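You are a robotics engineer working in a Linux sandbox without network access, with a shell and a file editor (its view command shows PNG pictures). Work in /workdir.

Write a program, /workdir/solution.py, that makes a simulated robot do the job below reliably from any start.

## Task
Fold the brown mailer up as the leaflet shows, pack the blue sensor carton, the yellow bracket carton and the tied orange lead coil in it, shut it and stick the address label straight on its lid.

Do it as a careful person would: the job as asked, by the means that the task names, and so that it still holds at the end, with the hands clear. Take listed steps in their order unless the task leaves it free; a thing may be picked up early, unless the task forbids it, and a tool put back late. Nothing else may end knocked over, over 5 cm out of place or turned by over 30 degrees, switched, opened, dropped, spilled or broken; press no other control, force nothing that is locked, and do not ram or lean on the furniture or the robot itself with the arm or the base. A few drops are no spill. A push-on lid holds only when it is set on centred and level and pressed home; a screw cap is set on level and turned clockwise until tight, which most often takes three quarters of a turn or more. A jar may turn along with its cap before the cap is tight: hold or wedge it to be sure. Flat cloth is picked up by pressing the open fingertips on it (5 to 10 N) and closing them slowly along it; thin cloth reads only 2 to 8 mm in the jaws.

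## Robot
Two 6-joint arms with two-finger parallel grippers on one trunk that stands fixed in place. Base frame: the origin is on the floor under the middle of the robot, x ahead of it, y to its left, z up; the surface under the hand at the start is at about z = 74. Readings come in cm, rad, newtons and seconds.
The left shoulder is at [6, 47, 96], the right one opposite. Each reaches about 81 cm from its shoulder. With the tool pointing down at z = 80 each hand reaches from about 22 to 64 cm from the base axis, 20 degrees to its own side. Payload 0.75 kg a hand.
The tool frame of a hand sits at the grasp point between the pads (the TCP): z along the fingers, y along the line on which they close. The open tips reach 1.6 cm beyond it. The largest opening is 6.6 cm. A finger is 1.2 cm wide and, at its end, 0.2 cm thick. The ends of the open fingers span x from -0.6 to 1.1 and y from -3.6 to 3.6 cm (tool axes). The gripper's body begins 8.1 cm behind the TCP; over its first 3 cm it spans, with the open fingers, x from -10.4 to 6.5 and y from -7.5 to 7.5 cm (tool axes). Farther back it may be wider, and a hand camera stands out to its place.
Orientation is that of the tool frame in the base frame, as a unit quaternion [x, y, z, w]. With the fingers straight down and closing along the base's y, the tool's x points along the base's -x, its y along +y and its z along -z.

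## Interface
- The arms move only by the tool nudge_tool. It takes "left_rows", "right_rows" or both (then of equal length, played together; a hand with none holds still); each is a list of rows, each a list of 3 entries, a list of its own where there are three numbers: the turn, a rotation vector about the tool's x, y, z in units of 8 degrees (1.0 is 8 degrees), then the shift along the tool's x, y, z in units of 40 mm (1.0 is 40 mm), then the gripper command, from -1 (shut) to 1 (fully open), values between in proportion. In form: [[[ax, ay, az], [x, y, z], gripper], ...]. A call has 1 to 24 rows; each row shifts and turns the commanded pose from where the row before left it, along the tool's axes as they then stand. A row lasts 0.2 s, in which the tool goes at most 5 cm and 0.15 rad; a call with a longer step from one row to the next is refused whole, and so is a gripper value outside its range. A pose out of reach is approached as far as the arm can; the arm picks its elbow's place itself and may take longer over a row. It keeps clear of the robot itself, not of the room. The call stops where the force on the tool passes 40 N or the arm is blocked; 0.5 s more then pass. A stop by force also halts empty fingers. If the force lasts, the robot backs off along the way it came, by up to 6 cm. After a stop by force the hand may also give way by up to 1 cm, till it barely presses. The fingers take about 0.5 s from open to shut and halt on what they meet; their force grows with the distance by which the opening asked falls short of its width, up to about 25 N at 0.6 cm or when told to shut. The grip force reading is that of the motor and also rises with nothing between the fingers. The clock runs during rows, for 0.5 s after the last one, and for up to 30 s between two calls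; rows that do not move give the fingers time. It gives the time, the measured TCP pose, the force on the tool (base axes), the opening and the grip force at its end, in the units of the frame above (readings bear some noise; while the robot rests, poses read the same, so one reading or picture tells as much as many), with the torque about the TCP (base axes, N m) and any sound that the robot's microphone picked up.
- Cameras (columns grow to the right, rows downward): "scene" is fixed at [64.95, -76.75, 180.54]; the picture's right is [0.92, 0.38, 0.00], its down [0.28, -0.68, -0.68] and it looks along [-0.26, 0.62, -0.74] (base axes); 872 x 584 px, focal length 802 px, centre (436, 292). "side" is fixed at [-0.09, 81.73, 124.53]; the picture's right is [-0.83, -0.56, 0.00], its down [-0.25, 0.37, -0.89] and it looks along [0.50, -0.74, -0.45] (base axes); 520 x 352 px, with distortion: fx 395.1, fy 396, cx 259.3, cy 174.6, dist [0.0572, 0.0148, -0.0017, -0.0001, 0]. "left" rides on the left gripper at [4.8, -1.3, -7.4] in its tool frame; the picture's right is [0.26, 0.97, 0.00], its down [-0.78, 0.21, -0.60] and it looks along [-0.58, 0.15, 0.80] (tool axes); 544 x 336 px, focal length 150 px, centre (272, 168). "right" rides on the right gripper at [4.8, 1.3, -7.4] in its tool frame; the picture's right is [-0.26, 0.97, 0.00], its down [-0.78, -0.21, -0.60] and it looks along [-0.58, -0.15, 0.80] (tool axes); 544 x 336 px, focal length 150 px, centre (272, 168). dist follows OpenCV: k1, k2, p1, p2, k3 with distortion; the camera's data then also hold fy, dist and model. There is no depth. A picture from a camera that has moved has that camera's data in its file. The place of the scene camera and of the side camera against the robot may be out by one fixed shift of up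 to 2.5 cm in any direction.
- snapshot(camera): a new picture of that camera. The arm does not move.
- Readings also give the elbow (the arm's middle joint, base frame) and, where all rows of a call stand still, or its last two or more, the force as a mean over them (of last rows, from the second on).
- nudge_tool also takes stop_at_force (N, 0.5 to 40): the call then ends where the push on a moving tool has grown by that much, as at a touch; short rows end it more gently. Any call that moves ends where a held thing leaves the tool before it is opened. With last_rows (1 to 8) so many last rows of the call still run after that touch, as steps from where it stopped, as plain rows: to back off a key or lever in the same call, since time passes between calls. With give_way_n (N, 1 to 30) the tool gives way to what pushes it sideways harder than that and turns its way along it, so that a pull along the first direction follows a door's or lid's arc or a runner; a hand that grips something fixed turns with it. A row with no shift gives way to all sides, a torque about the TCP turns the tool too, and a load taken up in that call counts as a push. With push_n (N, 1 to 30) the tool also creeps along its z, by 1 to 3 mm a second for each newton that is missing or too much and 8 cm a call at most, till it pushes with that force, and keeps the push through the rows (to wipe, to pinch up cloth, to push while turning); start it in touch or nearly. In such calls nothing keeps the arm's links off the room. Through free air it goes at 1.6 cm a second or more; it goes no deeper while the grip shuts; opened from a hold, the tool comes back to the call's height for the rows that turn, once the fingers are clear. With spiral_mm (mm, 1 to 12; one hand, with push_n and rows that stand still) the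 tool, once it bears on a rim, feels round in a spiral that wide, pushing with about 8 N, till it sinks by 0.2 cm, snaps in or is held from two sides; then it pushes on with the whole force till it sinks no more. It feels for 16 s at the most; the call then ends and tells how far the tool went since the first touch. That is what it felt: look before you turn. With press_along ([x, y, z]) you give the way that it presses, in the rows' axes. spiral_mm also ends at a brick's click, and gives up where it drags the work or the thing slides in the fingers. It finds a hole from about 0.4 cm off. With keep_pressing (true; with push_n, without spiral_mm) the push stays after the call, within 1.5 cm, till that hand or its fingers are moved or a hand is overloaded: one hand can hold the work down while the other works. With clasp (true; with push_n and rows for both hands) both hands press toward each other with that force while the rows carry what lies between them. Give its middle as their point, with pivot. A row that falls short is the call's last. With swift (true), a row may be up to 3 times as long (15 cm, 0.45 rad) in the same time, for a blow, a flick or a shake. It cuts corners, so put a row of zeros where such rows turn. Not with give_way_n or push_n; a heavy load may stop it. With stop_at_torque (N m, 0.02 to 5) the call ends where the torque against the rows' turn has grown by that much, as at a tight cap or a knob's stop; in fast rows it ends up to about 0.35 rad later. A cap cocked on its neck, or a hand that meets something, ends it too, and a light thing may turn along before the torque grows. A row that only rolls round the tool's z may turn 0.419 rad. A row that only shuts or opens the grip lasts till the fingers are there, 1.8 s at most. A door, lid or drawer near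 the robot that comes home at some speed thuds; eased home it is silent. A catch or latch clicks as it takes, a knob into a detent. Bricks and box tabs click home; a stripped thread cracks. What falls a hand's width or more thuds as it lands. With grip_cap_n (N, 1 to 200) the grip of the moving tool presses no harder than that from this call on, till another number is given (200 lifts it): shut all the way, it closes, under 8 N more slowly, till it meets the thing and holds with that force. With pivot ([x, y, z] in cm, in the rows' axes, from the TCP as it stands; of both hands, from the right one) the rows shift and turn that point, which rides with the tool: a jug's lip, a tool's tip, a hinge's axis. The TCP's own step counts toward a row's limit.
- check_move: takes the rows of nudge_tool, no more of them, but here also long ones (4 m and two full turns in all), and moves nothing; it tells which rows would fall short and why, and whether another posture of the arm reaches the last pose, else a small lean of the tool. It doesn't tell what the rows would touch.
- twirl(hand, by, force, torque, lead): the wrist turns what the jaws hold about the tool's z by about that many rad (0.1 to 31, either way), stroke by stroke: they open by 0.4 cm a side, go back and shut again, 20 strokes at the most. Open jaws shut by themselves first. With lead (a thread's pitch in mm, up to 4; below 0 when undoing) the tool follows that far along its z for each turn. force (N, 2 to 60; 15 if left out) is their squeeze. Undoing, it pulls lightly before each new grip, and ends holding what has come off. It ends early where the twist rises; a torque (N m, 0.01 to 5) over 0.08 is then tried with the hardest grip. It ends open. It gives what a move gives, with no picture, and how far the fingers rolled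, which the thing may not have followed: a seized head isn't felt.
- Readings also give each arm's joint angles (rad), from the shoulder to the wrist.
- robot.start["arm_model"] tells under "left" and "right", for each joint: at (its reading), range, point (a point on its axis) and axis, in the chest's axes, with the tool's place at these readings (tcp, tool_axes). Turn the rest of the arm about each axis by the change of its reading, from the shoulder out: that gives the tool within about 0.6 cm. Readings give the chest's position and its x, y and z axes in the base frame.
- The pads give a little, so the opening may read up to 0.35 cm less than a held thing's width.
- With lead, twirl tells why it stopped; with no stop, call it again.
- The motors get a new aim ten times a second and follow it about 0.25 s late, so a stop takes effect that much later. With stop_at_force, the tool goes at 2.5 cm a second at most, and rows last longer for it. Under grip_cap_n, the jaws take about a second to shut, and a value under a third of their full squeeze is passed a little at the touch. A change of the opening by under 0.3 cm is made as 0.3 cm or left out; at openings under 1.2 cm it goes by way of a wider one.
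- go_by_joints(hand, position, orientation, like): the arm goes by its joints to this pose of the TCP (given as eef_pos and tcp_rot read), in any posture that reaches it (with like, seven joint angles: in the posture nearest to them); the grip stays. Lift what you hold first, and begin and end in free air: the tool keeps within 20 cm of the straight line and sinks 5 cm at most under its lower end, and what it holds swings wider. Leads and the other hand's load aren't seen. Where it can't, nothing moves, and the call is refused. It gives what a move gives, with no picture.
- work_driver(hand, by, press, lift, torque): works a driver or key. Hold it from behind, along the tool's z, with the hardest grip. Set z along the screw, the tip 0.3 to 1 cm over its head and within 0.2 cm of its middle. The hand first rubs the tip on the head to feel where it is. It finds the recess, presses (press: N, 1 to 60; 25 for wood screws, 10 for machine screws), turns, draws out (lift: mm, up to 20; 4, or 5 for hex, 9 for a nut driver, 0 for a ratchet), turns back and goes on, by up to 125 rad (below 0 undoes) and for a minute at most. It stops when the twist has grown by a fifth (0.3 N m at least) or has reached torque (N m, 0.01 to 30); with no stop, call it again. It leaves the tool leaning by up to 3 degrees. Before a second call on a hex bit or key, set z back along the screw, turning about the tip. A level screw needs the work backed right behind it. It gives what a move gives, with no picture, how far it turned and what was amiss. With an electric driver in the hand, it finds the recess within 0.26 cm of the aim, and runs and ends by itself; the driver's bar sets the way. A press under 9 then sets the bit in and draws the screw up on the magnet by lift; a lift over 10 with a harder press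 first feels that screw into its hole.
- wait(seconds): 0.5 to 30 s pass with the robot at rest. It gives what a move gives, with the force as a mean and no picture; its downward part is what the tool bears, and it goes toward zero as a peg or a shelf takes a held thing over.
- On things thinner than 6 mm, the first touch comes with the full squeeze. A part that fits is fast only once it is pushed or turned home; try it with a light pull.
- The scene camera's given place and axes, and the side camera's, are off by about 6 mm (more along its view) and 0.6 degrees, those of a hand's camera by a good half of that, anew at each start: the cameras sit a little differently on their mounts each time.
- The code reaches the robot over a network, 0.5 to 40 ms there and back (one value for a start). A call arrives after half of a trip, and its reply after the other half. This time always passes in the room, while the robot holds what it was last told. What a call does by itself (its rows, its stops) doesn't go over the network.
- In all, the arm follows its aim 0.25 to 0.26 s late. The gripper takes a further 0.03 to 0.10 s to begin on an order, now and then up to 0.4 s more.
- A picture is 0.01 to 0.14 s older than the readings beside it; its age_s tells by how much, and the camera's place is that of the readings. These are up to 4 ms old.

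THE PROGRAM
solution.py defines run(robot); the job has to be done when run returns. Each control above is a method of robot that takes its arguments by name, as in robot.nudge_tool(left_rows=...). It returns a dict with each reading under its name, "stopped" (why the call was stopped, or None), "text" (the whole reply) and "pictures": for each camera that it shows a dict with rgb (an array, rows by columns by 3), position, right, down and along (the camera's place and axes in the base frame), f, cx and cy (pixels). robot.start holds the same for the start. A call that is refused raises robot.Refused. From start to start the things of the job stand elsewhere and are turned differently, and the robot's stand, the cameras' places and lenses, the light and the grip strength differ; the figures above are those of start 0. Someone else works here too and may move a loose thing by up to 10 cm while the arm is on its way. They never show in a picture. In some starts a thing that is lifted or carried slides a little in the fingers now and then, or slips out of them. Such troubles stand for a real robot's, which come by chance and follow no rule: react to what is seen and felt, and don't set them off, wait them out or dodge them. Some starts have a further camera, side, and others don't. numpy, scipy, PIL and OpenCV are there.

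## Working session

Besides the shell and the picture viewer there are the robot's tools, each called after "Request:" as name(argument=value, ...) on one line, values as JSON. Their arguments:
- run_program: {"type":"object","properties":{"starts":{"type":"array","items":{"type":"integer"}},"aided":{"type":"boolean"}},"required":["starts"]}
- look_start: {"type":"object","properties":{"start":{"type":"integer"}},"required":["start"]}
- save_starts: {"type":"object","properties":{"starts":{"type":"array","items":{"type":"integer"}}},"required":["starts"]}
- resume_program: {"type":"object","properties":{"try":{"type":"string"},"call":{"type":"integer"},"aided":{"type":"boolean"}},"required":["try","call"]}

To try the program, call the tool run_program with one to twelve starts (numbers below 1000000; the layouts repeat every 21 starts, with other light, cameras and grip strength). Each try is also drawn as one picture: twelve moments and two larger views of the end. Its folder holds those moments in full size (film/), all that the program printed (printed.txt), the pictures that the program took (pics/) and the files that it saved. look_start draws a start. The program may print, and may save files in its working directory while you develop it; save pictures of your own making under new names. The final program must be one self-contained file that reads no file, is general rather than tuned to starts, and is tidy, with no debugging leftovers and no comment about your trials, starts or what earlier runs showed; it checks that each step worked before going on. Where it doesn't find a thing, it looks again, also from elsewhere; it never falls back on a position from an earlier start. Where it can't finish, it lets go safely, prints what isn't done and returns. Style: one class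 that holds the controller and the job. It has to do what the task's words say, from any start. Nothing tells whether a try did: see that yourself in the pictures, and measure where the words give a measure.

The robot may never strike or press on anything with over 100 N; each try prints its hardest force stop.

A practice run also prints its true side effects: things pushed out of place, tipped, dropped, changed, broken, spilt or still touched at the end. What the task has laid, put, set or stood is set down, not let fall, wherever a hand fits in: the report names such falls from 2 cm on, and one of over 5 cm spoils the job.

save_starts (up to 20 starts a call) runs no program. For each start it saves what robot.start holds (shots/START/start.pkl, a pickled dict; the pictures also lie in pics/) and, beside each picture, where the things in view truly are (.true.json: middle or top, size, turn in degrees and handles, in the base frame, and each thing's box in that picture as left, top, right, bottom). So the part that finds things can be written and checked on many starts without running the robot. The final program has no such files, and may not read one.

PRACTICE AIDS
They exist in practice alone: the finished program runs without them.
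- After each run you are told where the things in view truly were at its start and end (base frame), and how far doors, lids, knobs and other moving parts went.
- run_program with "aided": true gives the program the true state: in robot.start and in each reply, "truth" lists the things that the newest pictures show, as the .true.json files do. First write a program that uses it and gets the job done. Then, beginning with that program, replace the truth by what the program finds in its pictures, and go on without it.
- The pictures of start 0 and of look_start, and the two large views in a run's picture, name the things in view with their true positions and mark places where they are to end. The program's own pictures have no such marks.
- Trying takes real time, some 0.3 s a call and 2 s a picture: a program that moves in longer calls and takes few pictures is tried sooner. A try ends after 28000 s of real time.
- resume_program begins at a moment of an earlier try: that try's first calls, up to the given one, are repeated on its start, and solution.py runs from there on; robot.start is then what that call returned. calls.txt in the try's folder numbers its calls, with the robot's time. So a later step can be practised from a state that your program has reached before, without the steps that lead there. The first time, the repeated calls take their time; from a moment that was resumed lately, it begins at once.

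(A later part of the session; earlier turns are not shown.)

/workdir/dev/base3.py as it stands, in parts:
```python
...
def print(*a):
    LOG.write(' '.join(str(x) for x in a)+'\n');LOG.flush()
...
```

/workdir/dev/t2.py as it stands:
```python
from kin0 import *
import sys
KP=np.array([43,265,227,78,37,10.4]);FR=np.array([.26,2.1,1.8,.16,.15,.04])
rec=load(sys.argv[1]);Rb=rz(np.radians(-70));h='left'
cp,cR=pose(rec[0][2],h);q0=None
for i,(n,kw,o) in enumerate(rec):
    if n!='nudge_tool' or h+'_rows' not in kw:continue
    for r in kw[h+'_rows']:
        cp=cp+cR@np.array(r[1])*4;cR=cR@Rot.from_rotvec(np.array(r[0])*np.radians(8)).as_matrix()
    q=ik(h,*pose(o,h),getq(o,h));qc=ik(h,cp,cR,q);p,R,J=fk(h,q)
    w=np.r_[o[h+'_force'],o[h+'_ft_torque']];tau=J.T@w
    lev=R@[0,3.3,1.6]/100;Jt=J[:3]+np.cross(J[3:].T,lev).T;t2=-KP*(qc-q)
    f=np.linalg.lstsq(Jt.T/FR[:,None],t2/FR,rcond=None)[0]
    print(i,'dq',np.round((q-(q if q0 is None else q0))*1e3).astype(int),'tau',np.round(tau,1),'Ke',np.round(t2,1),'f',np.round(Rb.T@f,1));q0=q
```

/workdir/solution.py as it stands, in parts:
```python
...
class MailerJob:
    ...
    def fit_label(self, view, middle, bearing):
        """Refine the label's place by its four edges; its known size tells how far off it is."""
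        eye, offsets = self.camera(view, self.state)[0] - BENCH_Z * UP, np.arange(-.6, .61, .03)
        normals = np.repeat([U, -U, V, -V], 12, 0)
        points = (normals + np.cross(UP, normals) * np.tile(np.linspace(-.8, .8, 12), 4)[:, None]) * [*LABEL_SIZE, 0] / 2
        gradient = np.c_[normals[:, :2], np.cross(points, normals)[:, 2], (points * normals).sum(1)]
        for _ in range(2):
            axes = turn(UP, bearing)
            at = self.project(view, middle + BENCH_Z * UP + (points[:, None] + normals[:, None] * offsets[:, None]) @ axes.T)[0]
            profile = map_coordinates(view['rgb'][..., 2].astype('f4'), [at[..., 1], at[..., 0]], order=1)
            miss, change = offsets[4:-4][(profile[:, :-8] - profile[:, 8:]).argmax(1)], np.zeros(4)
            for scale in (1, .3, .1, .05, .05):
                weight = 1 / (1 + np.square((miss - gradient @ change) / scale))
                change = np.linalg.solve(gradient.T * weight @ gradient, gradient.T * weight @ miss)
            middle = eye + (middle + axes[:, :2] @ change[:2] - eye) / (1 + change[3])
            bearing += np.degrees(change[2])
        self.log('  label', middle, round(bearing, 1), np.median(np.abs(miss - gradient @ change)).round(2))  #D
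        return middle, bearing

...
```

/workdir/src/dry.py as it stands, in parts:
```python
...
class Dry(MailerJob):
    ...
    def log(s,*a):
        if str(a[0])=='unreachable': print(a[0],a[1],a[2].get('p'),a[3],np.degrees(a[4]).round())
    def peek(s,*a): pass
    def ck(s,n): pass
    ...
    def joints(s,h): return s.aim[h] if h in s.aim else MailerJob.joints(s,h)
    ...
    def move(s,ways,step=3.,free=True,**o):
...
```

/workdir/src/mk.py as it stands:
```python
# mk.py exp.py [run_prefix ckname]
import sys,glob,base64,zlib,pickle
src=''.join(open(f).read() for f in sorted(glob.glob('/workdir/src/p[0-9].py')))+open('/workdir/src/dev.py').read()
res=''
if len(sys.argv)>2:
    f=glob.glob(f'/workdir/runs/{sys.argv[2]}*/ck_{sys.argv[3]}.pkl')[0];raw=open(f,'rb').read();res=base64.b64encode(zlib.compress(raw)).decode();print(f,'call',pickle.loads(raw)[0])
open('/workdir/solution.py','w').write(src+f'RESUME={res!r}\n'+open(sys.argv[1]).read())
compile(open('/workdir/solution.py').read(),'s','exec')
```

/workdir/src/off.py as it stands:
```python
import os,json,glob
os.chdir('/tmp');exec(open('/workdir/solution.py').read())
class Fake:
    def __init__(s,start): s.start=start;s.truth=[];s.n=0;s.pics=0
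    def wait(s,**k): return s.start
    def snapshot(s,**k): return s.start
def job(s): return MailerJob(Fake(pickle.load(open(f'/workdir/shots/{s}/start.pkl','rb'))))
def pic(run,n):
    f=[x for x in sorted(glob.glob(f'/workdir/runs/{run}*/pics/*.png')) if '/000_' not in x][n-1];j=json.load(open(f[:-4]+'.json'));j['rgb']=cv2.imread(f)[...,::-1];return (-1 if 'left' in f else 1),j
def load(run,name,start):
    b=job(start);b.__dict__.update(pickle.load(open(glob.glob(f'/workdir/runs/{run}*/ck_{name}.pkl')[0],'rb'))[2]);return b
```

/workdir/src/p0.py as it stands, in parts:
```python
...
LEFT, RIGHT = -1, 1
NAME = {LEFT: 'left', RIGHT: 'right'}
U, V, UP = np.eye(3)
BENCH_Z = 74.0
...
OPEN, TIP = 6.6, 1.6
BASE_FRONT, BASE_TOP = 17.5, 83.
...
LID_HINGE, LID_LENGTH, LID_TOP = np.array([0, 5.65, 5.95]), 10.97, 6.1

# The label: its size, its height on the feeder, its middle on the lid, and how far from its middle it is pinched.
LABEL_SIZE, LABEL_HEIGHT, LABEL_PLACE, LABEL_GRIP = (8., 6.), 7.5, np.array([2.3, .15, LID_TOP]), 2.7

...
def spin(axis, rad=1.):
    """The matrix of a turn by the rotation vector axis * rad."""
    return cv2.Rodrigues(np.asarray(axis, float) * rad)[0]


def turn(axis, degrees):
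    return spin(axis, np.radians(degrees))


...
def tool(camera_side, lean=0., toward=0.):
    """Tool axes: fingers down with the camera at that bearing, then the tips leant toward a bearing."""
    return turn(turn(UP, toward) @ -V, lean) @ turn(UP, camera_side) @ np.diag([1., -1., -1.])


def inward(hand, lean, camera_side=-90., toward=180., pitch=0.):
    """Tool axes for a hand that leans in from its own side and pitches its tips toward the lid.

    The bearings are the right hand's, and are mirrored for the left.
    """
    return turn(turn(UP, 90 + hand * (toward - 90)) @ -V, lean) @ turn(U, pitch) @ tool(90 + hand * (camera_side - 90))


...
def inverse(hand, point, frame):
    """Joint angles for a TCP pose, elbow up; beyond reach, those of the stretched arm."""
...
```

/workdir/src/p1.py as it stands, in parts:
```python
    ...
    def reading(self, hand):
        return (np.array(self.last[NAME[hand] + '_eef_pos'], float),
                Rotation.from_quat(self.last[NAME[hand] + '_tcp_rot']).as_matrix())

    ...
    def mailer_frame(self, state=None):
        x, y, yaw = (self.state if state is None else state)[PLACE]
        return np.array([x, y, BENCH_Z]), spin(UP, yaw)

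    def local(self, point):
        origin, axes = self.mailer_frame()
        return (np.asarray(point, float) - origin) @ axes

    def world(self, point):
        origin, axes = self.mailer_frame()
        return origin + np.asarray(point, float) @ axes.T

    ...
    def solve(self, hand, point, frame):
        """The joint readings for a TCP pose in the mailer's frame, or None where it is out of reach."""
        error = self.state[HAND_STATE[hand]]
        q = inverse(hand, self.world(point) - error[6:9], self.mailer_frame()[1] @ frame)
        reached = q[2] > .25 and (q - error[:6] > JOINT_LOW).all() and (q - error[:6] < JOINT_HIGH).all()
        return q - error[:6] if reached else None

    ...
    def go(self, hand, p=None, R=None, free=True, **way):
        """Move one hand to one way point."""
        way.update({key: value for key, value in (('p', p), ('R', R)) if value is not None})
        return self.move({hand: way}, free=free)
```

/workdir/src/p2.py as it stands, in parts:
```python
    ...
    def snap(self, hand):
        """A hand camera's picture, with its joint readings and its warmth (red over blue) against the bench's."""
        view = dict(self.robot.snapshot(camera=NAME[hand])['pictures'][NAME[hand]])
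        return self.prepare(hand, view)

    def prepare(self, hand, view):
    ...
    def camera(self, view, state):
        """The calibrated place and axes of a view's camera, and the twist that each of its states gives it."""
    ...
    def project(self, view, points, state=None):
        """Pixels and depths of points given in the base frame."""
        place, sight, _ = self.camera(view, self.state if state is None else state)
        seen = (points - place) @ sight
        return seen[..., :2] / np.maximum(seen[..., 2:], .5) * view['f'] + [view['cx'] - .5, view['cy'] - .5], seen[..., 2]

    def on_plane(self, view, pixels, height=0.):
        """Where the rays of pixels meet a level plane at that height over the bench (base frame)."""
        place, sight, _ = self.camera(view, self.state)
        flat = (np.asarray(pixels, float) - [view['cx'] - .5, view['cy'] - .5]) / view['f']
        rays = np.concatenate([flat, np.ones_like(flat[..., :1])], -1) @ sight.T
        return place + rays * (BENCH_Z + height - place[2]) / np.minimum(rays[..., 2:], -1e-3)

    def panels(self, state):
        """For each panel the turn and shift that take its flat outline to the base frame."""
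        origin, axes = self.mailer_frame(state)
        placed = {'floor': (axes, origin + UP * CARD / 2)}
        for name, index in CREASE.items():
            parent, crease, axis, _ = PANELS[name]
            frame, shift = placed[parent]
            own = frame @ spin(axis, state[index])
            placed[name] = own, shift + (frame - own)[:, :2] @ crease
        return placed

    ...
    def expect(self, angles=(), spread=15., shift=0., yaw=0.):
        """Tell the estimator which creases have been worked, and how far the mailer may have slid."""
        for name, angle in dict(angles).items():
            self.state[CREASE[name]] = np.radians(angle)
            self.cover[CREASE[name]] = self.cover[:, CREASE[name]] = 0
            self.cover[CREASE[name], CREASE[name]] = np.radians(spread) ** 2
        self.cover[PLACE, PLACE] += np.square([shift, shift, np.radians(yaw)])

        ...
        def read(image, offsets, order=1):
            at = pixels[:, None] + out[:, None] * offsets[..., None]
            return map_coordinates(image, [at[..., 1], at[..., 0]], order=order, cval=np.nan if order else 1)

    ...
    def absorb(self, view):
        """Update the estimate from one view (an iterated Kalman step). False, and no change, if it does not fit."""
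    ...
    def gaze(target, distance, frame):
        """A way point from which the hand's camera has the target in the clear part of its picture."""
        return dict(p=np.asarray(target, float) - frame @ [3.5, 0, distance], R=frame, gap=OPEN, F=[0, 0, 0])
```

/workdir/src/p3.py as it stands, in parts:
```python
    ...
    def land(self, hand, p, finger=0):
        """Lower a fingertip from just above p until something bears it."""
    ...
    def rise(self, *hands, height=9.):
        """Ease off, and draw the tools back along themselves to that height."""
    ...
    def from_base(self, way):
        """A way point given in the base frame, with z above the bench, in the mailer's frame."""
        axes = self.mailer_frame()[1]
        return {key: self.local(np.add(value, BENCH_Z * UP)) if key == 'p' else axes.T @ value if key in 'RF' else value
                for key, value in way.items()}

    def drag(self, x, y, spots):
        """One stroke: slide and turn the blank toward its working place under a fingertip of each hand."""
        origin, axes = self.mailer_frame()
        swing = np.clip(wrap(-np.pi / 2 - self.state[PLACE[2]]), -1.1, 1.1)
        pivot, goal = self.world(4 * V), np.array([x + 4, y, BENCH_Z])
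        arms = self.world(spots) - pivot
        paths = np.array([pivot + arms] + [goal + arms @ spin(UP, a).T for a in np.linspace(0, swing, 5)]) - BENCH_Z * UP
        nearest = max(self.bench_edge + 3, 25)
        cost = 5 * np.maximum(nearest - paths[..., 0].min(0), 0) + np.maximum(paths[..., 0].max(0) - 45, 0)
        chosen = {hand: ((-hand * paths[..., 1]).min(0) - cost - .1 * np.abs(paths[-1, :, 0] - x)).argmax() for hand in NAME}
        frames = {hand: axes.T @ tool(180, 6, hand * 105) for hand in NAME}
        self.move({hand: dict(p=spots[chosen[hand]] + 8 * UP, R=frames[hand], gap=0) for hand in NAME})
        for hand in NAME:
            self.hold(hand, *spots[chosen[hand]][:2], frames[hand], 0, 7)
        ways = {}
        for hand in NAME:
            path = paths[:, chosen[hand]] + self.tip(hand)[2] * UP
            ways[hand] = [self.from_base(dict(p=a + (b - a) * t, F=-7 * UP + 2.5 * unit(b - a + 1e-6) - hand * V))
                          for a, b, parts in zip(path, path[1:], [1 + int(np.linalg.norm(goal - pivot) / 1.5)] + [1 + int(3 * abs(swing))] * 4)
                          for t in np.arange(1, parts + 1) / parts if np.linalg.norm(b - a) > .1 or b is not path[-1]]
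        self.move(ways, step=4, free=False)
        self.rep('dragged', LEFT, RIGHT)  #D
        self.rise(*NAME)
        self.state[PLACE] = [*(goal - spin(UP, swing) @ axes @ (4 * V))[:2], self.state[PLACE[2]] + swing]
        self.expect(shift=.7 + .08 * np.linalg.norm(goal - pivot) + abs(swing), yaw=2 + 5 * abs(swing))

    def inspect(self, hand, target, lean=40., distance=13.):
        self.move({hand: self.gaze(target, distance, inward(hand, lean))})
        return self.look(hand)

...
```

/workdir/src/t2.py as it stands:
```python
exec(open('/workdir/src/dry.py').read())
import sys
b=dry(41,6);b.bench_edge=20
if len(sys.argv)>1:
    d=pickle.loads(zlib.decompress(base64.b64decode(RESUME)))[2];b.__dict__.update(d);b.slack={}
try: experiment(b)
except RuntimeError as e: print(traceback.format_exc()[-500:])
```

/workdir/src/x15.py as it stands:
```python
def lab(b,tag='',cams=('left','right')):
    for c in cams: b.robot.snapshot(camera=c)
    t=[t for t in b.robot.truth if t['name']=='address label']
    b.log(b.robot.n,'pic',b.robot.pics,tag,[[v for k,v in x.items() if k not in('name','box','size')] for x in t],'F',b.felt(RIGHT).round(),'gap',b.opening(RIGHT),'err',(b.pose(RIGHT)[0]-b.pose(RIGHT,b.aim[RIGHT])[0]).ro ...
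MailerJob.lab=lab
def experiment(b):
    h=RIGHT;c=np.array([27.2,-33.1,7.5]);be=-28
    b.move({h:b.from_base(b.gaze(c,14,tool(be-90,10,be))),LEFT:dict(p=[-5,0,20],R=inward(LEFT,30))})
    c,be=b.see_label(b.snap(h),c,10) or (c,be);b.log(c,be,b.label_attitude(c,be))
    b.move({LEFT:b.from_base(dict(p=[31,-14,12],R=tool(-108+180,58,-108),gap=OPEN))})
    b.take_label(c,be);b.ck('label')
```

View /workdir/v/s.png

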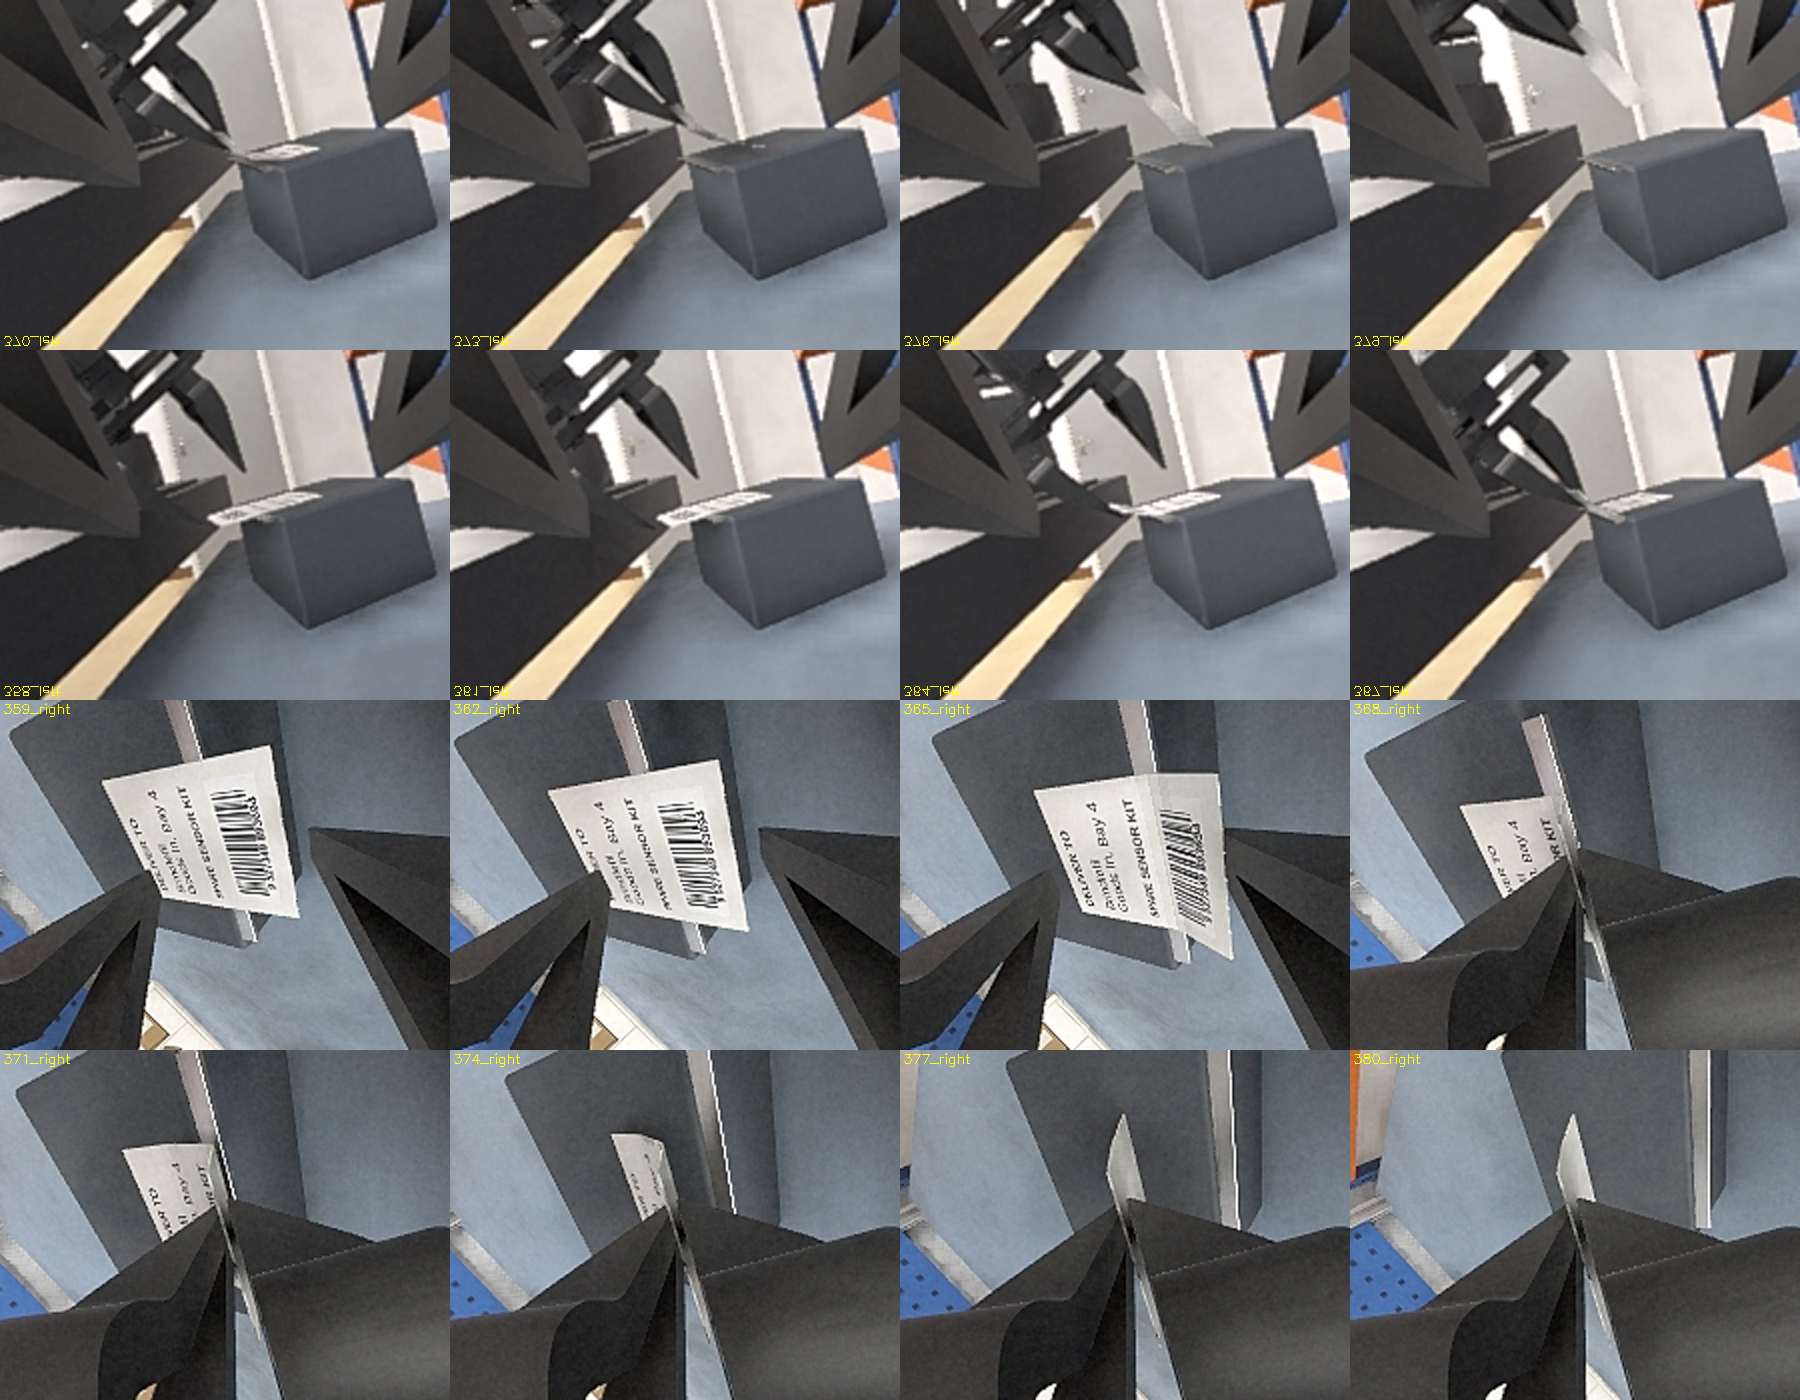

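```bash
cd /workdir/src; python3 - <<'EOF'
s=open('p2.py').read()
old=s[s.index('    def on_plane('):s.index('    def panels(')]
new='''    def on_plane(self, view, pixels, origin=BENCH_Z * UP, normal=UP):
        """Where the rays of pixels meet a plane (base frame)."""
        place, sight, _ = self.camera(view, self.state)
        flat = (np.asarray(pixels, float) - [view['cx'] - .5, view['cy'] - .5]) / view['f']
        rays = np.concatenate([flat, np.ones_like(flat[..., :1])], -1) @ sight.T
        return place + rays * ((origin - place) @ normal / np.minimum(rays @ normal, -1e-3))[..., None]

'''
open('p2.py','w').write(s.replace(old,new))
s=open('p3.py').read()
s=s.replace('''        """A way point given in the base frame, with z above the bench, in the mailer's frame."""
        axes = self.mailer_frame()[1]
        return {key: self.local(np.add(value, BENCH_Z * UP)) if key == 'p' else axes.T @ value if key in 'RF' else value
                for key, value in way.items()}''','''        """A way point given in the base frame, in the mailer's frame."""
        axes = self.mailer_frame()[1]
        return {key: self.local(value) if key == 'p' else axes.T @ value if key in 'RF' else value for key, value in way.items()}''')
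s=s.replace("for a in np.linspace(0, swing, 5)]) - BENCH_Z * UP","for a in np.linspace(0, swing, 5)])")
open('p3.py','w').write(s)
s=open('p0.py').read()
s=s.replace('''# The label: its size, its height on the feeder, its middle on the lid, and how far from its middle it is pinched.
LABEL_SIZE, LABEL_HEIGHT, LABEL_PLACE, LABEL_GRIP = (8., 6.), 7.5, np.array([2.3, .15, LID_TOP]), 2.7''','''# The label: its size, its height on the feeder (base frame), and its middle on the lid.
LABEL_SIZE, LABEL_Z, LABEL_PLACE = (8., 6.), 81.5, np.array([2.3, .15, LID_TOP])''')
open('p0.py','w').write(s)
EOF
cat > p6.py <<'EOF'

    # ------------------------------------------------------------------ label

    def patches(self, view, mask, origin, axes=np.eye(3)):
        """The mask's patches as rectangles on a plane: (middle, (length, width), axes with the length first)."""
        found = []
        for outline in cv2.findContours(mask.astype('u1'), cv2.RETR_EXTERNAL, cv2.CHAIN_APPROX_NONE)[0]:
            if len(outline) > 12:
                flat = (self.on_plane(view, outline[:, 0], origin, axes[:, 2]) - origin) @ axes[:, :2]
                middle, size, bearing = cv2.minAreaRect(flat.astype('f4'))
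                bearing = (bearing + 90 * (size[0] < size[1]) + 90) % 180 - 90
                found.append((origin + axes[:, :2] @ middle, sorted(size)[::-1], axes @ turn(UP, bearing)))
        return found

    def see_label(self, view, near, axes, within):
        """The label's middle and axes (base frame), if it lies in that plane within that far of that place."""
        white = (view['light'] > 0) & (np.abs(view['warm']) < .13)
        size = int(view['f'] / max(self.project(view, near)[1], 10)) * 2 + 1
        solid = np.zeros(white.shape, 'u1')
        cv2.drawContours(solid, cv2.findContours(white.astype('u1'), cv2.RETR_EXTERNAL, cv2.CHAIN_APPROX_NONE)[0], -1, 1, -1)
        solid = cv2.morphologyEx(solid, cv2.MORPH_OPEN, cv2.getStructuringElement(cv2.MORPH_ELLIPSE, (size, size)))
        for middle, size, axes in self.patches(view, solid, near, axes):
            if np.linalg.norm(middle - near) < within and np.abs(np.divide(size, LABEL_SIZE) - 1).max() < .15:
                return self.fit_label(view, middle, axes)
        return None

    def fit_label(self, view, middle, axes):
        """Refine the label's place by its four edges; its known size tells how far off it is."""
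        eye, offsets = self.camera(view, self.state)[0], np.arange(-.6, .61, .03)
        normals = np.repeat([U, -U, V, -V], 12, 0)
        points = (normals + np.cross(UP, normals) * np.tile(np.linspace(-.8, .8, 12), 4)[:, None]) * [*LABEL_SIZE, 0] / 2
        gradient = np.c_[normals[:, :2], np.cross(points, normals)[:, 2], (points * normals).sum(1)]
        for _ in range(2):
            at = self.project(view, middle + (points[:, None] + normals[:, None] * offsets[:, None]) @ axes.T)[0]
            profile = map_coordinates(view['rgb'][..., 2].astype('f4'), [at[..., 1], at[..., 0]], order=1)
            miss, change = offsets[4:-4][(profile[:, :-8] - profile[:, 8:]).argmax(1)], np.zeros(4)
            for scale in (1, .3, .1, .05, .05):
                weight = 1 / (1 + np.square((miss - gradient @ change) / scale))
                change = np.linalg.solve(gradient.T * weight @ gradient, gradient.T * weight @ miss)
            middle, axes = eye + (middle + axes[:, :2] @ change[:2] - eye) / (1 + change[3]), axes @ spin(UP, change[2])
        self.log('  label', middle, np.degrees(np.arctan2(-axes[0, 1], axes[1, 1])).round(1), np.median(np.abs(miss - gradient @ change)).round(2))  #D
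        return middle, axes

    @staticmethod
    def label_grip(lean, swing):
        """Tool axes in the label's own: leaning toward its far end, and swung about the closing line."""
        return tool(-90, lean) @ turn(V, swing)

    def label_attitude(self, middle, axes):
        """The lean and swing in which the hand best gets at the label's free end."""
        def room(lean, swing):
            frame, tip = axes @ self.label_grip(lean, swing), middle + axes @ [-4.4, 0, -1]
            body = tip + np.array([(x, y, -z) for x in (-2.6, 2.6) for y, z in ((4.5, 6.7), (6, 8.8), (6, 11.3), (.5, 22))]) @ frame.T
            q = inverse(RIGHT, tip - frame @ [0, 2.5, TIP], frame)
            return min(np.maximum(body[:, 0] - BASE_FRONT, body[:, 2] - BASE_TOP).min() / 8, 2.95 - q[2], 2.4 - abs(q[3]), q[4] - .35)

        return max(((lean, swing) for lean in range(25, 56, 3) for swing in (-22, -15, 0, 15)),
                   key=lambda pair: min(room(*pair), .08) * 600 + pair[0] - abs(pair[1]) / 4)

    def take_label(self, middle, axes):
        """Scoop the label's free end up, pinch it and peel it off its feeder. The tool's swing."""
        lean, swing = self.label_attitude(middle, axes)

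        def at(along, up, **way):
            return self.from_base(dict(way, p=middle + axes @ [along, 0, up], finger=1, R=axes @ self.label_grip(lean, swing)))

        sight = self.gaze(middle - 3 * axes[:, 0], 6, axes @ self.label_grip(lean, swing))
        self.move({RIGHT: [self.from_base(sight), dict(rows=2)]}, step=2)
        middle, axes = self.see_label(self.snap(RIGHT), middle, axes, 3) or (middle, axes)
        slope = np.tan(np.radians(lean))
        back, low = -4.5 - slope / 2, -.5 - .65 / slope
        self.move({RIGHT: [at(back, 2, gap=5), at(back, -.3, step=.6), at(-4.2, low, step=.4)]})
        self.move({RIGHT: [at(-3.3, low - .2), at(-2.9, -.3), at(-2.6, .6), dict(gap=0, finger=1, rows=7), dict(rows=3)]}, step=.3, free=False)
        self.lab('pinched')  #D
        self.move({RIGHT: [at(-2.2, 1.4), at(-1.2, 3), at(.2, 5.5), at(.2, 9, step=1)]}, step=.35, free=False)
        return swing

    def lay_label(self, swing):
        """Bring the label over the lid, see how it sits in the fingers, and lay it down far end first."""
        square, slant = turn(UP, 90), turn(V, 25)
        frame = square @ self.label_grip(65, swing)
        hover = LABEL_PLACE + [0, -2.2, 4.5]
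        self.move({RIGHT: [dict(R=square @ self.label_grip(8, swing), p=self.tip(RIGHT) * [1, 1, 0] + 17 * UP),
                           dict(p=hover + [6, -2, 5], R=square @ self.label_grip(30, swing)), dict(p=hover, R=frame, step=1.2)],
                   LEFT: self.gaze([1, 1, LID_TOP], 10, inward(LEFT, 30, 180, pitch=-10))})
        view = self.snap(LEFT)
        self.absorb(view)
        to_base, tip = self.mailer_frame()[1], self.tip(RIGHT)
        seen = self.see_label(view, self.world(tip + square @ slant @ (2.3 * U)), to_base @ square @ slant, 3)
        self.lab('hover')  #D
        if not seen:
            return False
        middle, axes = self.local(seen[0]), to_base.T @ seen[1]
        mend = square @ slant @ axes.T
        frame, arm = mend @ frame, mend @ (tip - middle) - square @ slant @ (4 * U)
        end, length = LABEL_PLACE + 4 * V, -arm @ square @ slant[:, 0]
        self.log('arm', arm, length, Rotation.from_matrix(mend).as_rotvec(degrees=True))  #D
        self.move({RIGHT: [dict(p=end + arm + .8 * UP, R=frame, step=.5), dict(p=end + arm, step=.3)]}, free=False)
        self.lab('touch')  #D
        self.move({RIGHT: [dict(p=end + turn(U, angle) @ arm, rows=2) for angle in (6, 12, 18)]}, free=False)
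        self.lab('laid')  #D
        self.move({LEFT: [dict(p=LABEL_PLACE + [0, 2.8, 3], R=inward(LEFT, 35, 0), gap=0), dict(p=LABEL_PLACE + [0, 2.8, .6], step=.6)]})
        self.land(LEFT, LABEL_PLACE + 2.8 * V)
        self.go(LEFT, F=-10 * UP, rows=3, free=False)
        self.lab('pressed')  #D
        self.ck('pressed')  #D
        self.move({RIGHT: [dict(gap=2.5, finger=1, rows=5), dict(rows=2)]}, free=False)
        self.lab('opened')  #D
        tip = self.tip(RIGHT, 1)
        for back in (1, 2.5, 5):  #D
            self.move({RIGHT: dict(p=tip - back * V + .1 * back * UP, finger=1, step=.4)}, free=False)
            self.lab('back')  #D
        self.rise(*NAME, height=11)
        return True

    def rub_label(self):
        """Dab the whole label down, from the end that is stuck toward the other."""
        self.move({RIGHT: dict(p=[16, -8, 15], R=inward(RIGHT, 25), gap=OPEN), LEFT: dict(p=LABEL_PLACE + [0, 3, 1.5])})
        for v in (3.3, 1.7, 0, -1.7, -3.3):
            spots = [LABEL_PLACE + [u, v, 0] for u in (0, -2.2, 2.2)]
            self.move({LEFT: [way for spot in spots for way in (
                dict(p=spot + 1.3 * UP), dict(p=spot, rows=2), dict(F=-8 * UP), dict(rows=2), dict(p=spot + 1.3 * UP, F=[0, 0, 0], rows=2))]},
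                free=False)
            self.lab('dab', ['right'])  #D
        self.rise(LEFT, height=12)
EOF
python3 - <<'EOF'
s=open('/workdir/src/x15.py').read()
s=s[:s.index('def experiment')]+'''def experiment(b):
    b.expect(shift=.3,yaw=1);b.expect({'lid':91,'tuck':89},1)
    b.move({LEFT:[dict(p=b.from_base(dict(p=[31,-8,94]))['p']),dict(p=[0,0,18],R=inward(LEFT,30,180))]})
    if isinstance(b,globals().get('Dry',int)): b.see_label=lambda v,n,a,w:(n,a);b.absorb=lambda v:1
    assert b.lay_label(0);b.ck('laid');b.rub_label();b.inspect(LEFT,[0,0,6],25,12);b.lab('end',['right','scene']);b.peek()
'''
open('/workdir/src/x16.py','w').write(s)
EOF
python3 mk.py x16.py 064 label; python3 t2.py r
```

```text
/workdir/runs/064_start20/ck_label.pkl call 323
lay_label:1036<experiment:1135 {'l finger lid': -0.1}
rub_label:1052<experiment:1135 {'r rail plate': -0.4}
```

```bash
cd /workdir/src; python3 - <<'EOF'
s=open('p6.py').read()
s=s.replace("        self.rise(*NAME, height=11)\n        return True","        self.go(RIGHT, tip - 4 * V + 6 * UP, square @ self.label_grip(40, swing))\n        self.rise(LEFT)\n        return True")
open('p6.py','w').write(s)
EOF
python3 mk.py x16.py 064 label; python3 t2.py r
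```

```text
/workdir/runs/064_start20/ck_label.pkl call 323
lay_label:1036<experiment:1136 {'l finger lid': -0.1}
```

Request:
resume_program(try="064_start20", call=323, aided=true)

```text
start 20: the program ran to its end; ended at 566 s after 6 calls; force stops 0; side effects: pk label is still touched; picture: runs/065_start20/film.png
truly, at the start (base frame, cm): brown mailer middle [31.3, 0.2, 74.1], turned -87.0 degrees; blue sensor carton middle [35.0, 38.4, 74.9], turned -115.0 degrees; brown mailer inside top [31.7, 0.3, 74.3], turned -87.0 degrees; yellow bracket carton middle [44.7, 23.5, 74.9], turned 130.0 degrees; tied orange lead coil middle [64.7, 34.0, 74.8], turned -112.0 degrees; address label middle [27.2, -33.1, 81.5], turned -118.0 degrees; brown mailer back wall middle [39.8, 0.7, 74.1], turned to -0.0 degrees (shut 90.0, open 0.0); brown mailer right back ear middle [40.3, -10.8, 74.1], turned to 0.0 degrees (shut 90.0, open 0.0); brown mailer right outer wall middle [32.0, -12.0, 74.1], turned to -0.0 degrees (shut 90.0, open 0.0); brown mailer right wall top middle [32.2, -15.2, 74.1], turned to 0.0 degrees (shut 90.0, open 0.0); brown mailer front wall middle [22.8, -0.2, 74.1], turned to 0.0 degrees (shut 90.0, open 0.0); brown mailer right front ear middle [23.5, -11.7, 74.1], turned to -0.0 degrees (shut 90.0, open 0.0); brown mailer lid middle [48.2, 1.2, 74.1], turned to -0.0 degrees (shut 90.0, open 0.0); brown mailer right inner wall middle [32.3, -18.4, 74.1], turned to 0.0 degrees (shut 90.0, open 0.0); brown mailer right lid wing middle [48.9, -9.1, 74.1], turned to 0.0 degrees (shut 90.0, open 0.0); brown mailer left back ear middle [39.0, 12.2, 74.1], turned to 0.0 degrees (shut 90.0, open 0.0)
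truly, at the end (base frame, cm): blue sensor carton middle [35.0, 38.4, 74.9], turned -115.0 degrees; yellow bracket carton middle [51.5, 23.1, 74.9], turned 125.0 degrees; tied orange lead coil middle [64.7, 34.0, 74.8], turned -112.0 degrees; address label middle [40.3, 2.5, 82.4], turned -86.0 degrees; brown mailer lid middle [40.2, 5.9, 79.7], turned to 91.4 degrees (shut 90.0, open 0.0); brown mailer right wall top middle [40.6, -3.2, 79.9], turned to 93.2 degrees (shut 90.0, open 0.0); brown mailer right lid wing middle [40.6, -2.4, 77.6], turned to 88.9 degrees (shut 90.0, open 0.0); brown mailer front wall middle [34.4, 5.5, 77.0], turned to 89.2 degrees (shut 90.0, open 0.0); brown mailer left wall top middle [39.6, 14.9, 80.0], turned to 79.3 degrees (shut 90.0, open 0.0); brown mailer right inner wall middle [40.6, -2.8, 77.1], turned to 86.1 degrees (shut 90.0, open 0.0); brown mailer right outer wall middle [40.6, -3.5, 77.1], turned to 89.5 degrees (shut 90.0, open 0.0); brown mailer left lid wing middle [39.7, 14.1, 77.6], turned to 88.9 degrees (shut 90.0, open 0.0); brown mailer left inner wall middle [39.6, 14.5, 77.2], turned to 99.9 degrees (shut 90.0, open 0.0); brown mailer left outer wall middle [39.6, 15.2, 77.1], turned to 89.6 degrees (shut 90.0, open 0.0); brown mailer back wall middle [45.7, 6.2, 77.1], turned to 91.0 degrees (shut 90.0, open 0.0); leaflet middle [73.0, 0.9, 87.3], turned -86.0 degrees
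truly, parts that move: brown mailer back wall turns from 90 (shut) to 0 (open) degrees: -0 at the start, -0 to 91 on the way, 91 at the end; brown mailer right back ear turns from 90 (shut) to 0 (open) degrees: 0 at the start, 0 to 0 on the way, 0 at the end; brown mailer right outer wall turns from 90 (shut) to 0 (open) degrees: -0 at the start, -0 to 89.5 on the way, 89.5 at the end; brown mailer right wall top turns from 90 (shut) to 0 (open) degrees: 0 at the start, 0 to 93.2 on the way, 93.2 at the end; brown mailer front wall turns from 90 (shut) to 0 (open) degrees: 0 at the start, 0 to 89.2 on the way, 89.2 at the end; brown mailer right front ear turns from 90 (shut) to 0 (open) degrees: -0 at the start, -0 to -0 on the way, -0 at the end; brown mailer lid turns from 90 (shut) to 0 (open) degrees: -0 at the start, -0 to 91.4 on the way, 91.4 at the end; brown mailer right inner wall turns from 90 (shut) to 0 (open) degrees: 0 at the start, 0 to 86.1 on the way, 86.1 at the end
```

```bash
cd /workdir; ./L 200 | tail -40; python3 sheet.py last left,right 5 .7 - -24
```

```text
/workdir/runs/065_start20
 look pic110 l ok 225 0.25 [ 40.3   5.4 -87.2]  front=90(89) back=89(91) lid=89(91) tuck=89 fearL=90 bearL=89 outerL=90(90) ridgeL=82(79) innerL=97(100) wingL=90(89) fearR=90 bearR=90 outerR=90(90) ri
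329 pic 112 hover [[[40.3, 2.5, 82.4], -86.0, 31, [80.3, 84.4]]] F [ 5. -2.  1.] gap 0.03 err [ 0.6  0.1 -1.6]
EXC File "solution.py", line 1136, in experiment AssertionError
end t=566 calls 329
/workdir/runs/065_start20 4
```

View /workdir/v/s.png

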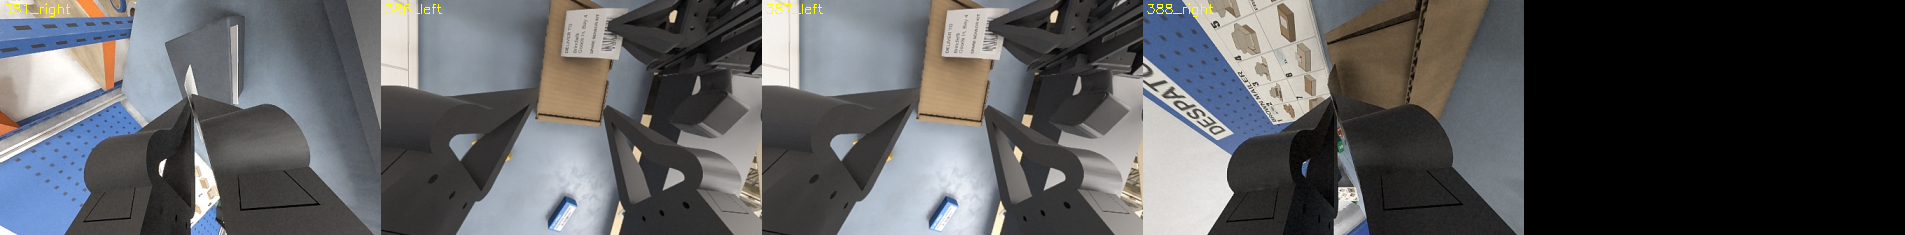

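```bash
cd /workdir; python3 sheet.py last left 1 2.2 - -1; cd src; cat > t9.py <<'EOF'
exec(open('/workdir/src/off.py').read())
b=load('064','label',20);b.log=print
f=glob.glob(f'/workdir/runs/065*/pics/386_*.png')[0]
j=json.load(open(f[:-4]+'.json'));j['rgb']=cv2.imread(f)[...,::-1];v=b.prepare(-1,j)
for p in((275,20),(265,72),(340,78),(200,100),(280,130)): print(p,v['light'][p[1],p[0]].round(2),v['warm'][p[1],p[0]].round(2),v['green'][p[1],p[0]].round(2),j['rgb'][p[1],p[0]])
f=open('/workdir/runs/065_start20/rec.pkl','rb')
while 1:
    try: n,name,kw,o=pickle.load(f)
    except EOFError: break
    print(n,name,{k:len(x) for k,x in kw.items()},o.get('right_eef_pos'),o.get('right_force'),np.degrees(o.get('right_joint angles',[0])).round(),o.get('left_force'))
EOF
python3 t9.py
```

```text
/workdir/runs/065_start20 1
(275, 20) 0.16 0.02 -0.0 [176 169 162]
(265, 72) -0.08 0.02 -0.01 [170 164 159]
(340, 78) 0.04 -0.04 -0.0 [152 151 150]
(200, 100) -0.3 -0.22 -0.01 [ 94 103 114]
(280, 130) -0.23 0.48 0.04 [142 111  78]
324 nudge_tool {'left_rows': 24} [25.89, -32.04, 91.5] [0.6, -0.3, -1.0] [ 63. -14.   0. 142. -40.  59.  23.] [3.0, -3.9, -1.3]
325 nudge_tool {'left_rows': 9} [25.9, -32.0, 91.53] [0.4, -1.0, -1.0] [ 63. -14.   0. 142. -40.  59.  23.] [4.8, -2.4, -0.1]
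326 nudge_tool {'right_rows': 24, 'left_rows': 24} [36.54, 2.45, 83.98] [-1.3, -5.2, 1.4] [ 75.  48.   0.  80. -78.  60.  29.] [-2.8, 1.5, 0.6]
327 snapshot {'camera': 4} None None [0.] None
328 snapshot {'camera': 4} None None [0.] None
329 snapshot {'camera': 5} None None [0.] None
```

View /workdir/v/s.png

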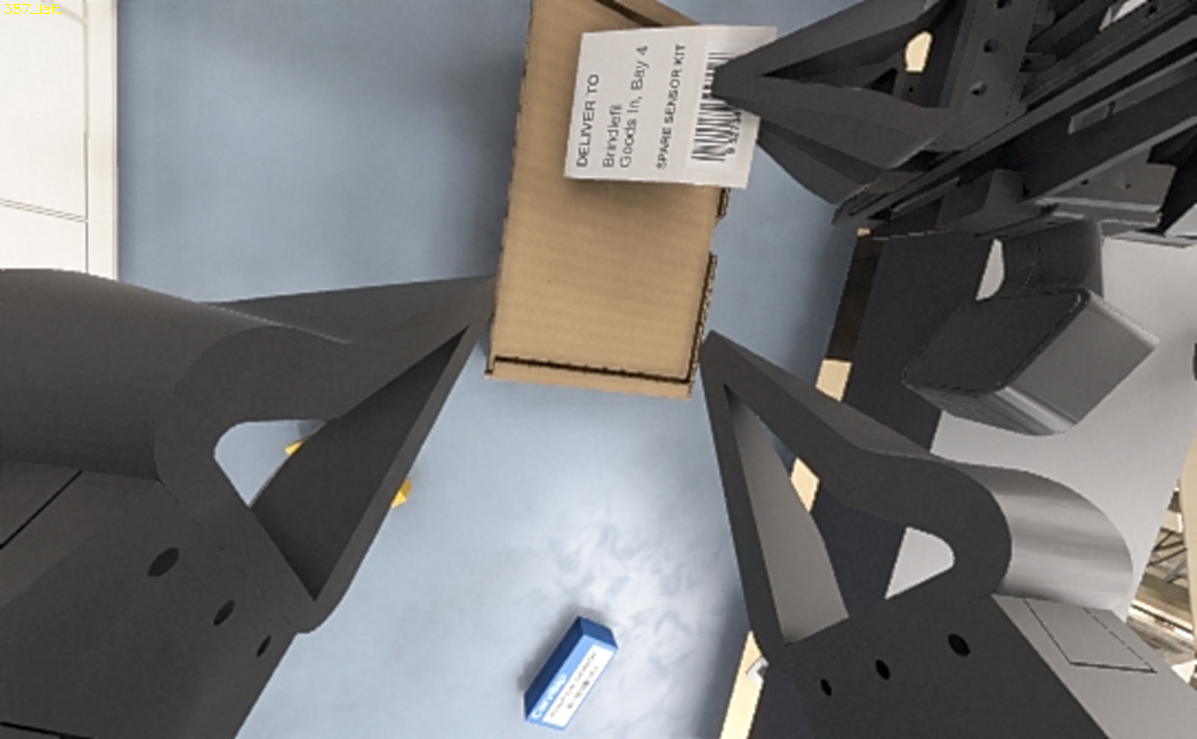

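```bash
cd /workdir/src; cat > t9.py <<'EOF'
exec(open('/workdir/src/off.py').read())
b=load('064','label',20);b.log=print
print(b.lag)
f=open('/workdir/runs/065_start20/rec.pkl','rb')
p,R=b.command[1]
while 1:
    try: n,name,kw,o=pickle.load(f)
    except EOFError: break
    if 'right_rows' in kw:
        for a,s,g in kw['right_rows']:
            p=p+R@np.array(s)*4;R=R@spin(np.radians(np.array(a)*8));print(p,np.degrees(inverse(1,p,R)).round(1))
        b.last=o;print('read',b.reading(1)[0],np.degrees(b.joints(1)).round(1))
        print({k:v for k,v in o.items() if k not in('truth','text')})
EOF
python3 t9.py
```

```text
{-1: array([[-0.01, -0.  , -0.  , -0.01, -0.  ,  0.  ],
       [-0.  ,  0.  , -0.01, -0.01, -0.  , -0.  ]]), 1: array([[ 0.  ,  0.01, -0.  , -0.01,  0.  ,  0.01],
       [ 0.  ,  0.01, -0.01, -0.  , -0.  ,  0.  ]])}
[ 26.3  -31.48  92.36] [ 59.5 -16.4 140.2 -35.1  56.8  10.9]
[ 26.47 -31.58  92.57] [ 55.5 -17.8 139.4 -29.8  55.2  -1.5]
[ 26.64 -31.7   92.77] [ 51.3 -18.8 138.6 -23.9  54.  -14.3]
[ 26.82 -31.83  92.94] [ 47.1 -19.3 137.7 -17.8  53.5 -27.2]
[ 26.89 -32.1   93.07] [ 42.8 -19.4 136.7 -11.6  54.1 -40.2]
[ 27.03 -32.26  92.95] [ 38.5 -18.5 135.6  -5.5  55.  -52.9]
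[ 27.78 -29.26  92.84] [ 43.7 -14.6 132.7  -8.   52.5 -46.2]
[ 28.53 -26.56  92.7 ] [ 47.6 -10.6 129.4 -10.5  51.  -40.8]
[ 29.29 -23.87  92.56] [ 50.9  -6.5 125.7 -13.1  50.  -35.9]
[ 30.04 -21.18  92.4 ] [ 53.8  -2.3 121.7 -15.8  49.4 -31.4]
[ 30.8  -18.5   92.23] [ 56.3   1.9 117.4 -18.5  49.2 -27.4]
[ 31.52 -15.97  92.03] [ 58.4   6.1 112.7 -21.   49.9 -23.9]
[ 32.3  -13.29  91.85] [ 60.3  10.4 107.7 -23.5  50.5 -20.8]
[ 33.08 -10.62  91.67] [ 62.   14.8 102.3 -25.8  51.4 -18.3]
[33.86 -7.95 91.48] [ 63.4  19.3  96.4 -27.9  52.7 -16.2]
[34.65 -5.27 91.28] [ 64.7  23.9  90.1 -29.9  54.3 -14.6]
[35.45 -2.6  91.07] [ 65.8  28.7  83.1 -31.6  56.2 -13.6]
[35.26 -2.18 89.53] [ 67.7  30.3  85.2 -38.7  53.8  -7. ]
[35.32 -1.32 88.69] [ 69.5  32.3  85.6 -46.   52.8  -0.1]
[35.4  -0.46 87.83] [ 71.1  34.7  85.6 -53.3  52.6   6.8]
[35.74  0.86 87.69] [ 72.5  37.5  83.8 -60.4  53.8  13.5]
[35.86  1.71 86.8 ] [ 73.8  40.6  82.8 -67.2  55.2  19.6]
[36.    2.57 85.91] [ 75.   44.1  81.2 -73.3  57.4  25. ]
[36.15  3.42 85.02] [ 75.9  47.9  78.9 -78.9  60.   29.6]
read [36.54  2.45 83.98] [ 75.2  48.2  80.  -78.2  59.8  29. ]
{'stopped': None, 'time': 565.8, 'left_eef_pos': [42.22, 13.15, 87.68], 'left_tcp_rot': [0.702, -0.657, 0.115, 0.248], 'left_force': [-2.8, 1.5, 0.6], 'left_ft_torque': [0.05, -0.06, 0.09], 'left_finger_gap': 6.58, 'left_finger_force': 0.1, 'left_joint angles': [0.545, 0.513, 0.0, 1.564, 0.642, 1.028, 1.85], 'left_elbow': [23.01, 36.7, 119.19], 'right_eef_pos': [36.54, 2.45, 83.98], 'right_tcp_rot': [0.63, -0.573, 0.363, -0.378], 'right_force': [-1.3, -5.2, 1.4], 'right_ft_torque': [0.0, 0.05, -0.04], 'right_finger_gap': 0.03, 'right_finger_force': 31.4, 'right_joint angles': [1.312, 0.841, 0.0, 1.396, -1.365, 1.044, 0.506], 'right_elbow': [12.69, -21.48, 111.5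], "left joints allow a turn about the tool's z of": [4.887, -1.222], "right joints allow a turn about the tool's z of": [2.443, -3.491], 'chest position': [0.0, 0.0, 96.0], 'chest axes': [[1.0, 0.0, 0.0], [0.0, 1.0, 0.0], [0.0, 0.0, 1.0]]}
```

```bash
cd /workdir/src; python3 - <<'EOF'
s=open('p6.py').read()
old=s[s.index("        white = (view['light'] > 0)"):s.index("    def fit_label")]
new='''        disc = cv2.getStructuringElement(cv2.MORPH_ELLIPSE, (int(view['f'] / max(self.project(view, near)[1], 10)) * 2 + 1,) * 2)
        for light in (.3, 0, -.3, -.6):
            white, solid = (view['light'] > light) & (np.abs(view['warm'] - .02) < .12), np.zeros(view['warm'].shape, 'u1')
            cv2.drawContours(solid, cv2.findContours(white.astype('u1'), cv2.RETR_EXTERNAL, cv2.CHAIN_APPROX_NONE)[0], -1, 1, -1)
            for middle, size, own in self.patches(view, cv2.morphologyEx(solid, cv2.MORPH_OPEN, disc), near, axes):
                if np.linalg.norm(middle - near) < within and np.abs(np.divide(size, LABEL_SIZE) - 1).max() < .13:
                    return self.fit_label(view, middle, own)
        return None

'''
s=s.replace(old,new)
s=s.replace('''hover = LABEL_PLACE + [0, -2.2, 4.5]''','''hover = LABEL_PLACE + [0, -2, 5.2]''')
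s=s.replace('''dict(p=hover + [6, -2, 5], R=square @ self.label_grip(30, swing)), dict(p=hover, R=frame, step=1.2)],
                   LEFT: self.gaze([1, 1, LID_TOP], 10, inward(LEFT, 30, 180, pitch=-10))})
''','''dict(p=hover + [6, -2, 5], R=square @ self.label_grip(30, swing)), dict(p=hover + 3 * UP, R=frame)],
                   LEFT: self.gaze([3.5, 1, LID_TOP + 1], 11, inward(LEFT, 30, 180, pitch=-10))})
        self.go(RIGHT, hover, step=.6)
''')
open('p6.py','w').write(s)
EOF
python3 mk.py x16.py 064 label; python3 t2.py r
```

```text
/workdir/runs/064_start20/ck_label.pkl call 323
lay_label:1036<experiment:1136 {'l finger lid': -0.1}
```

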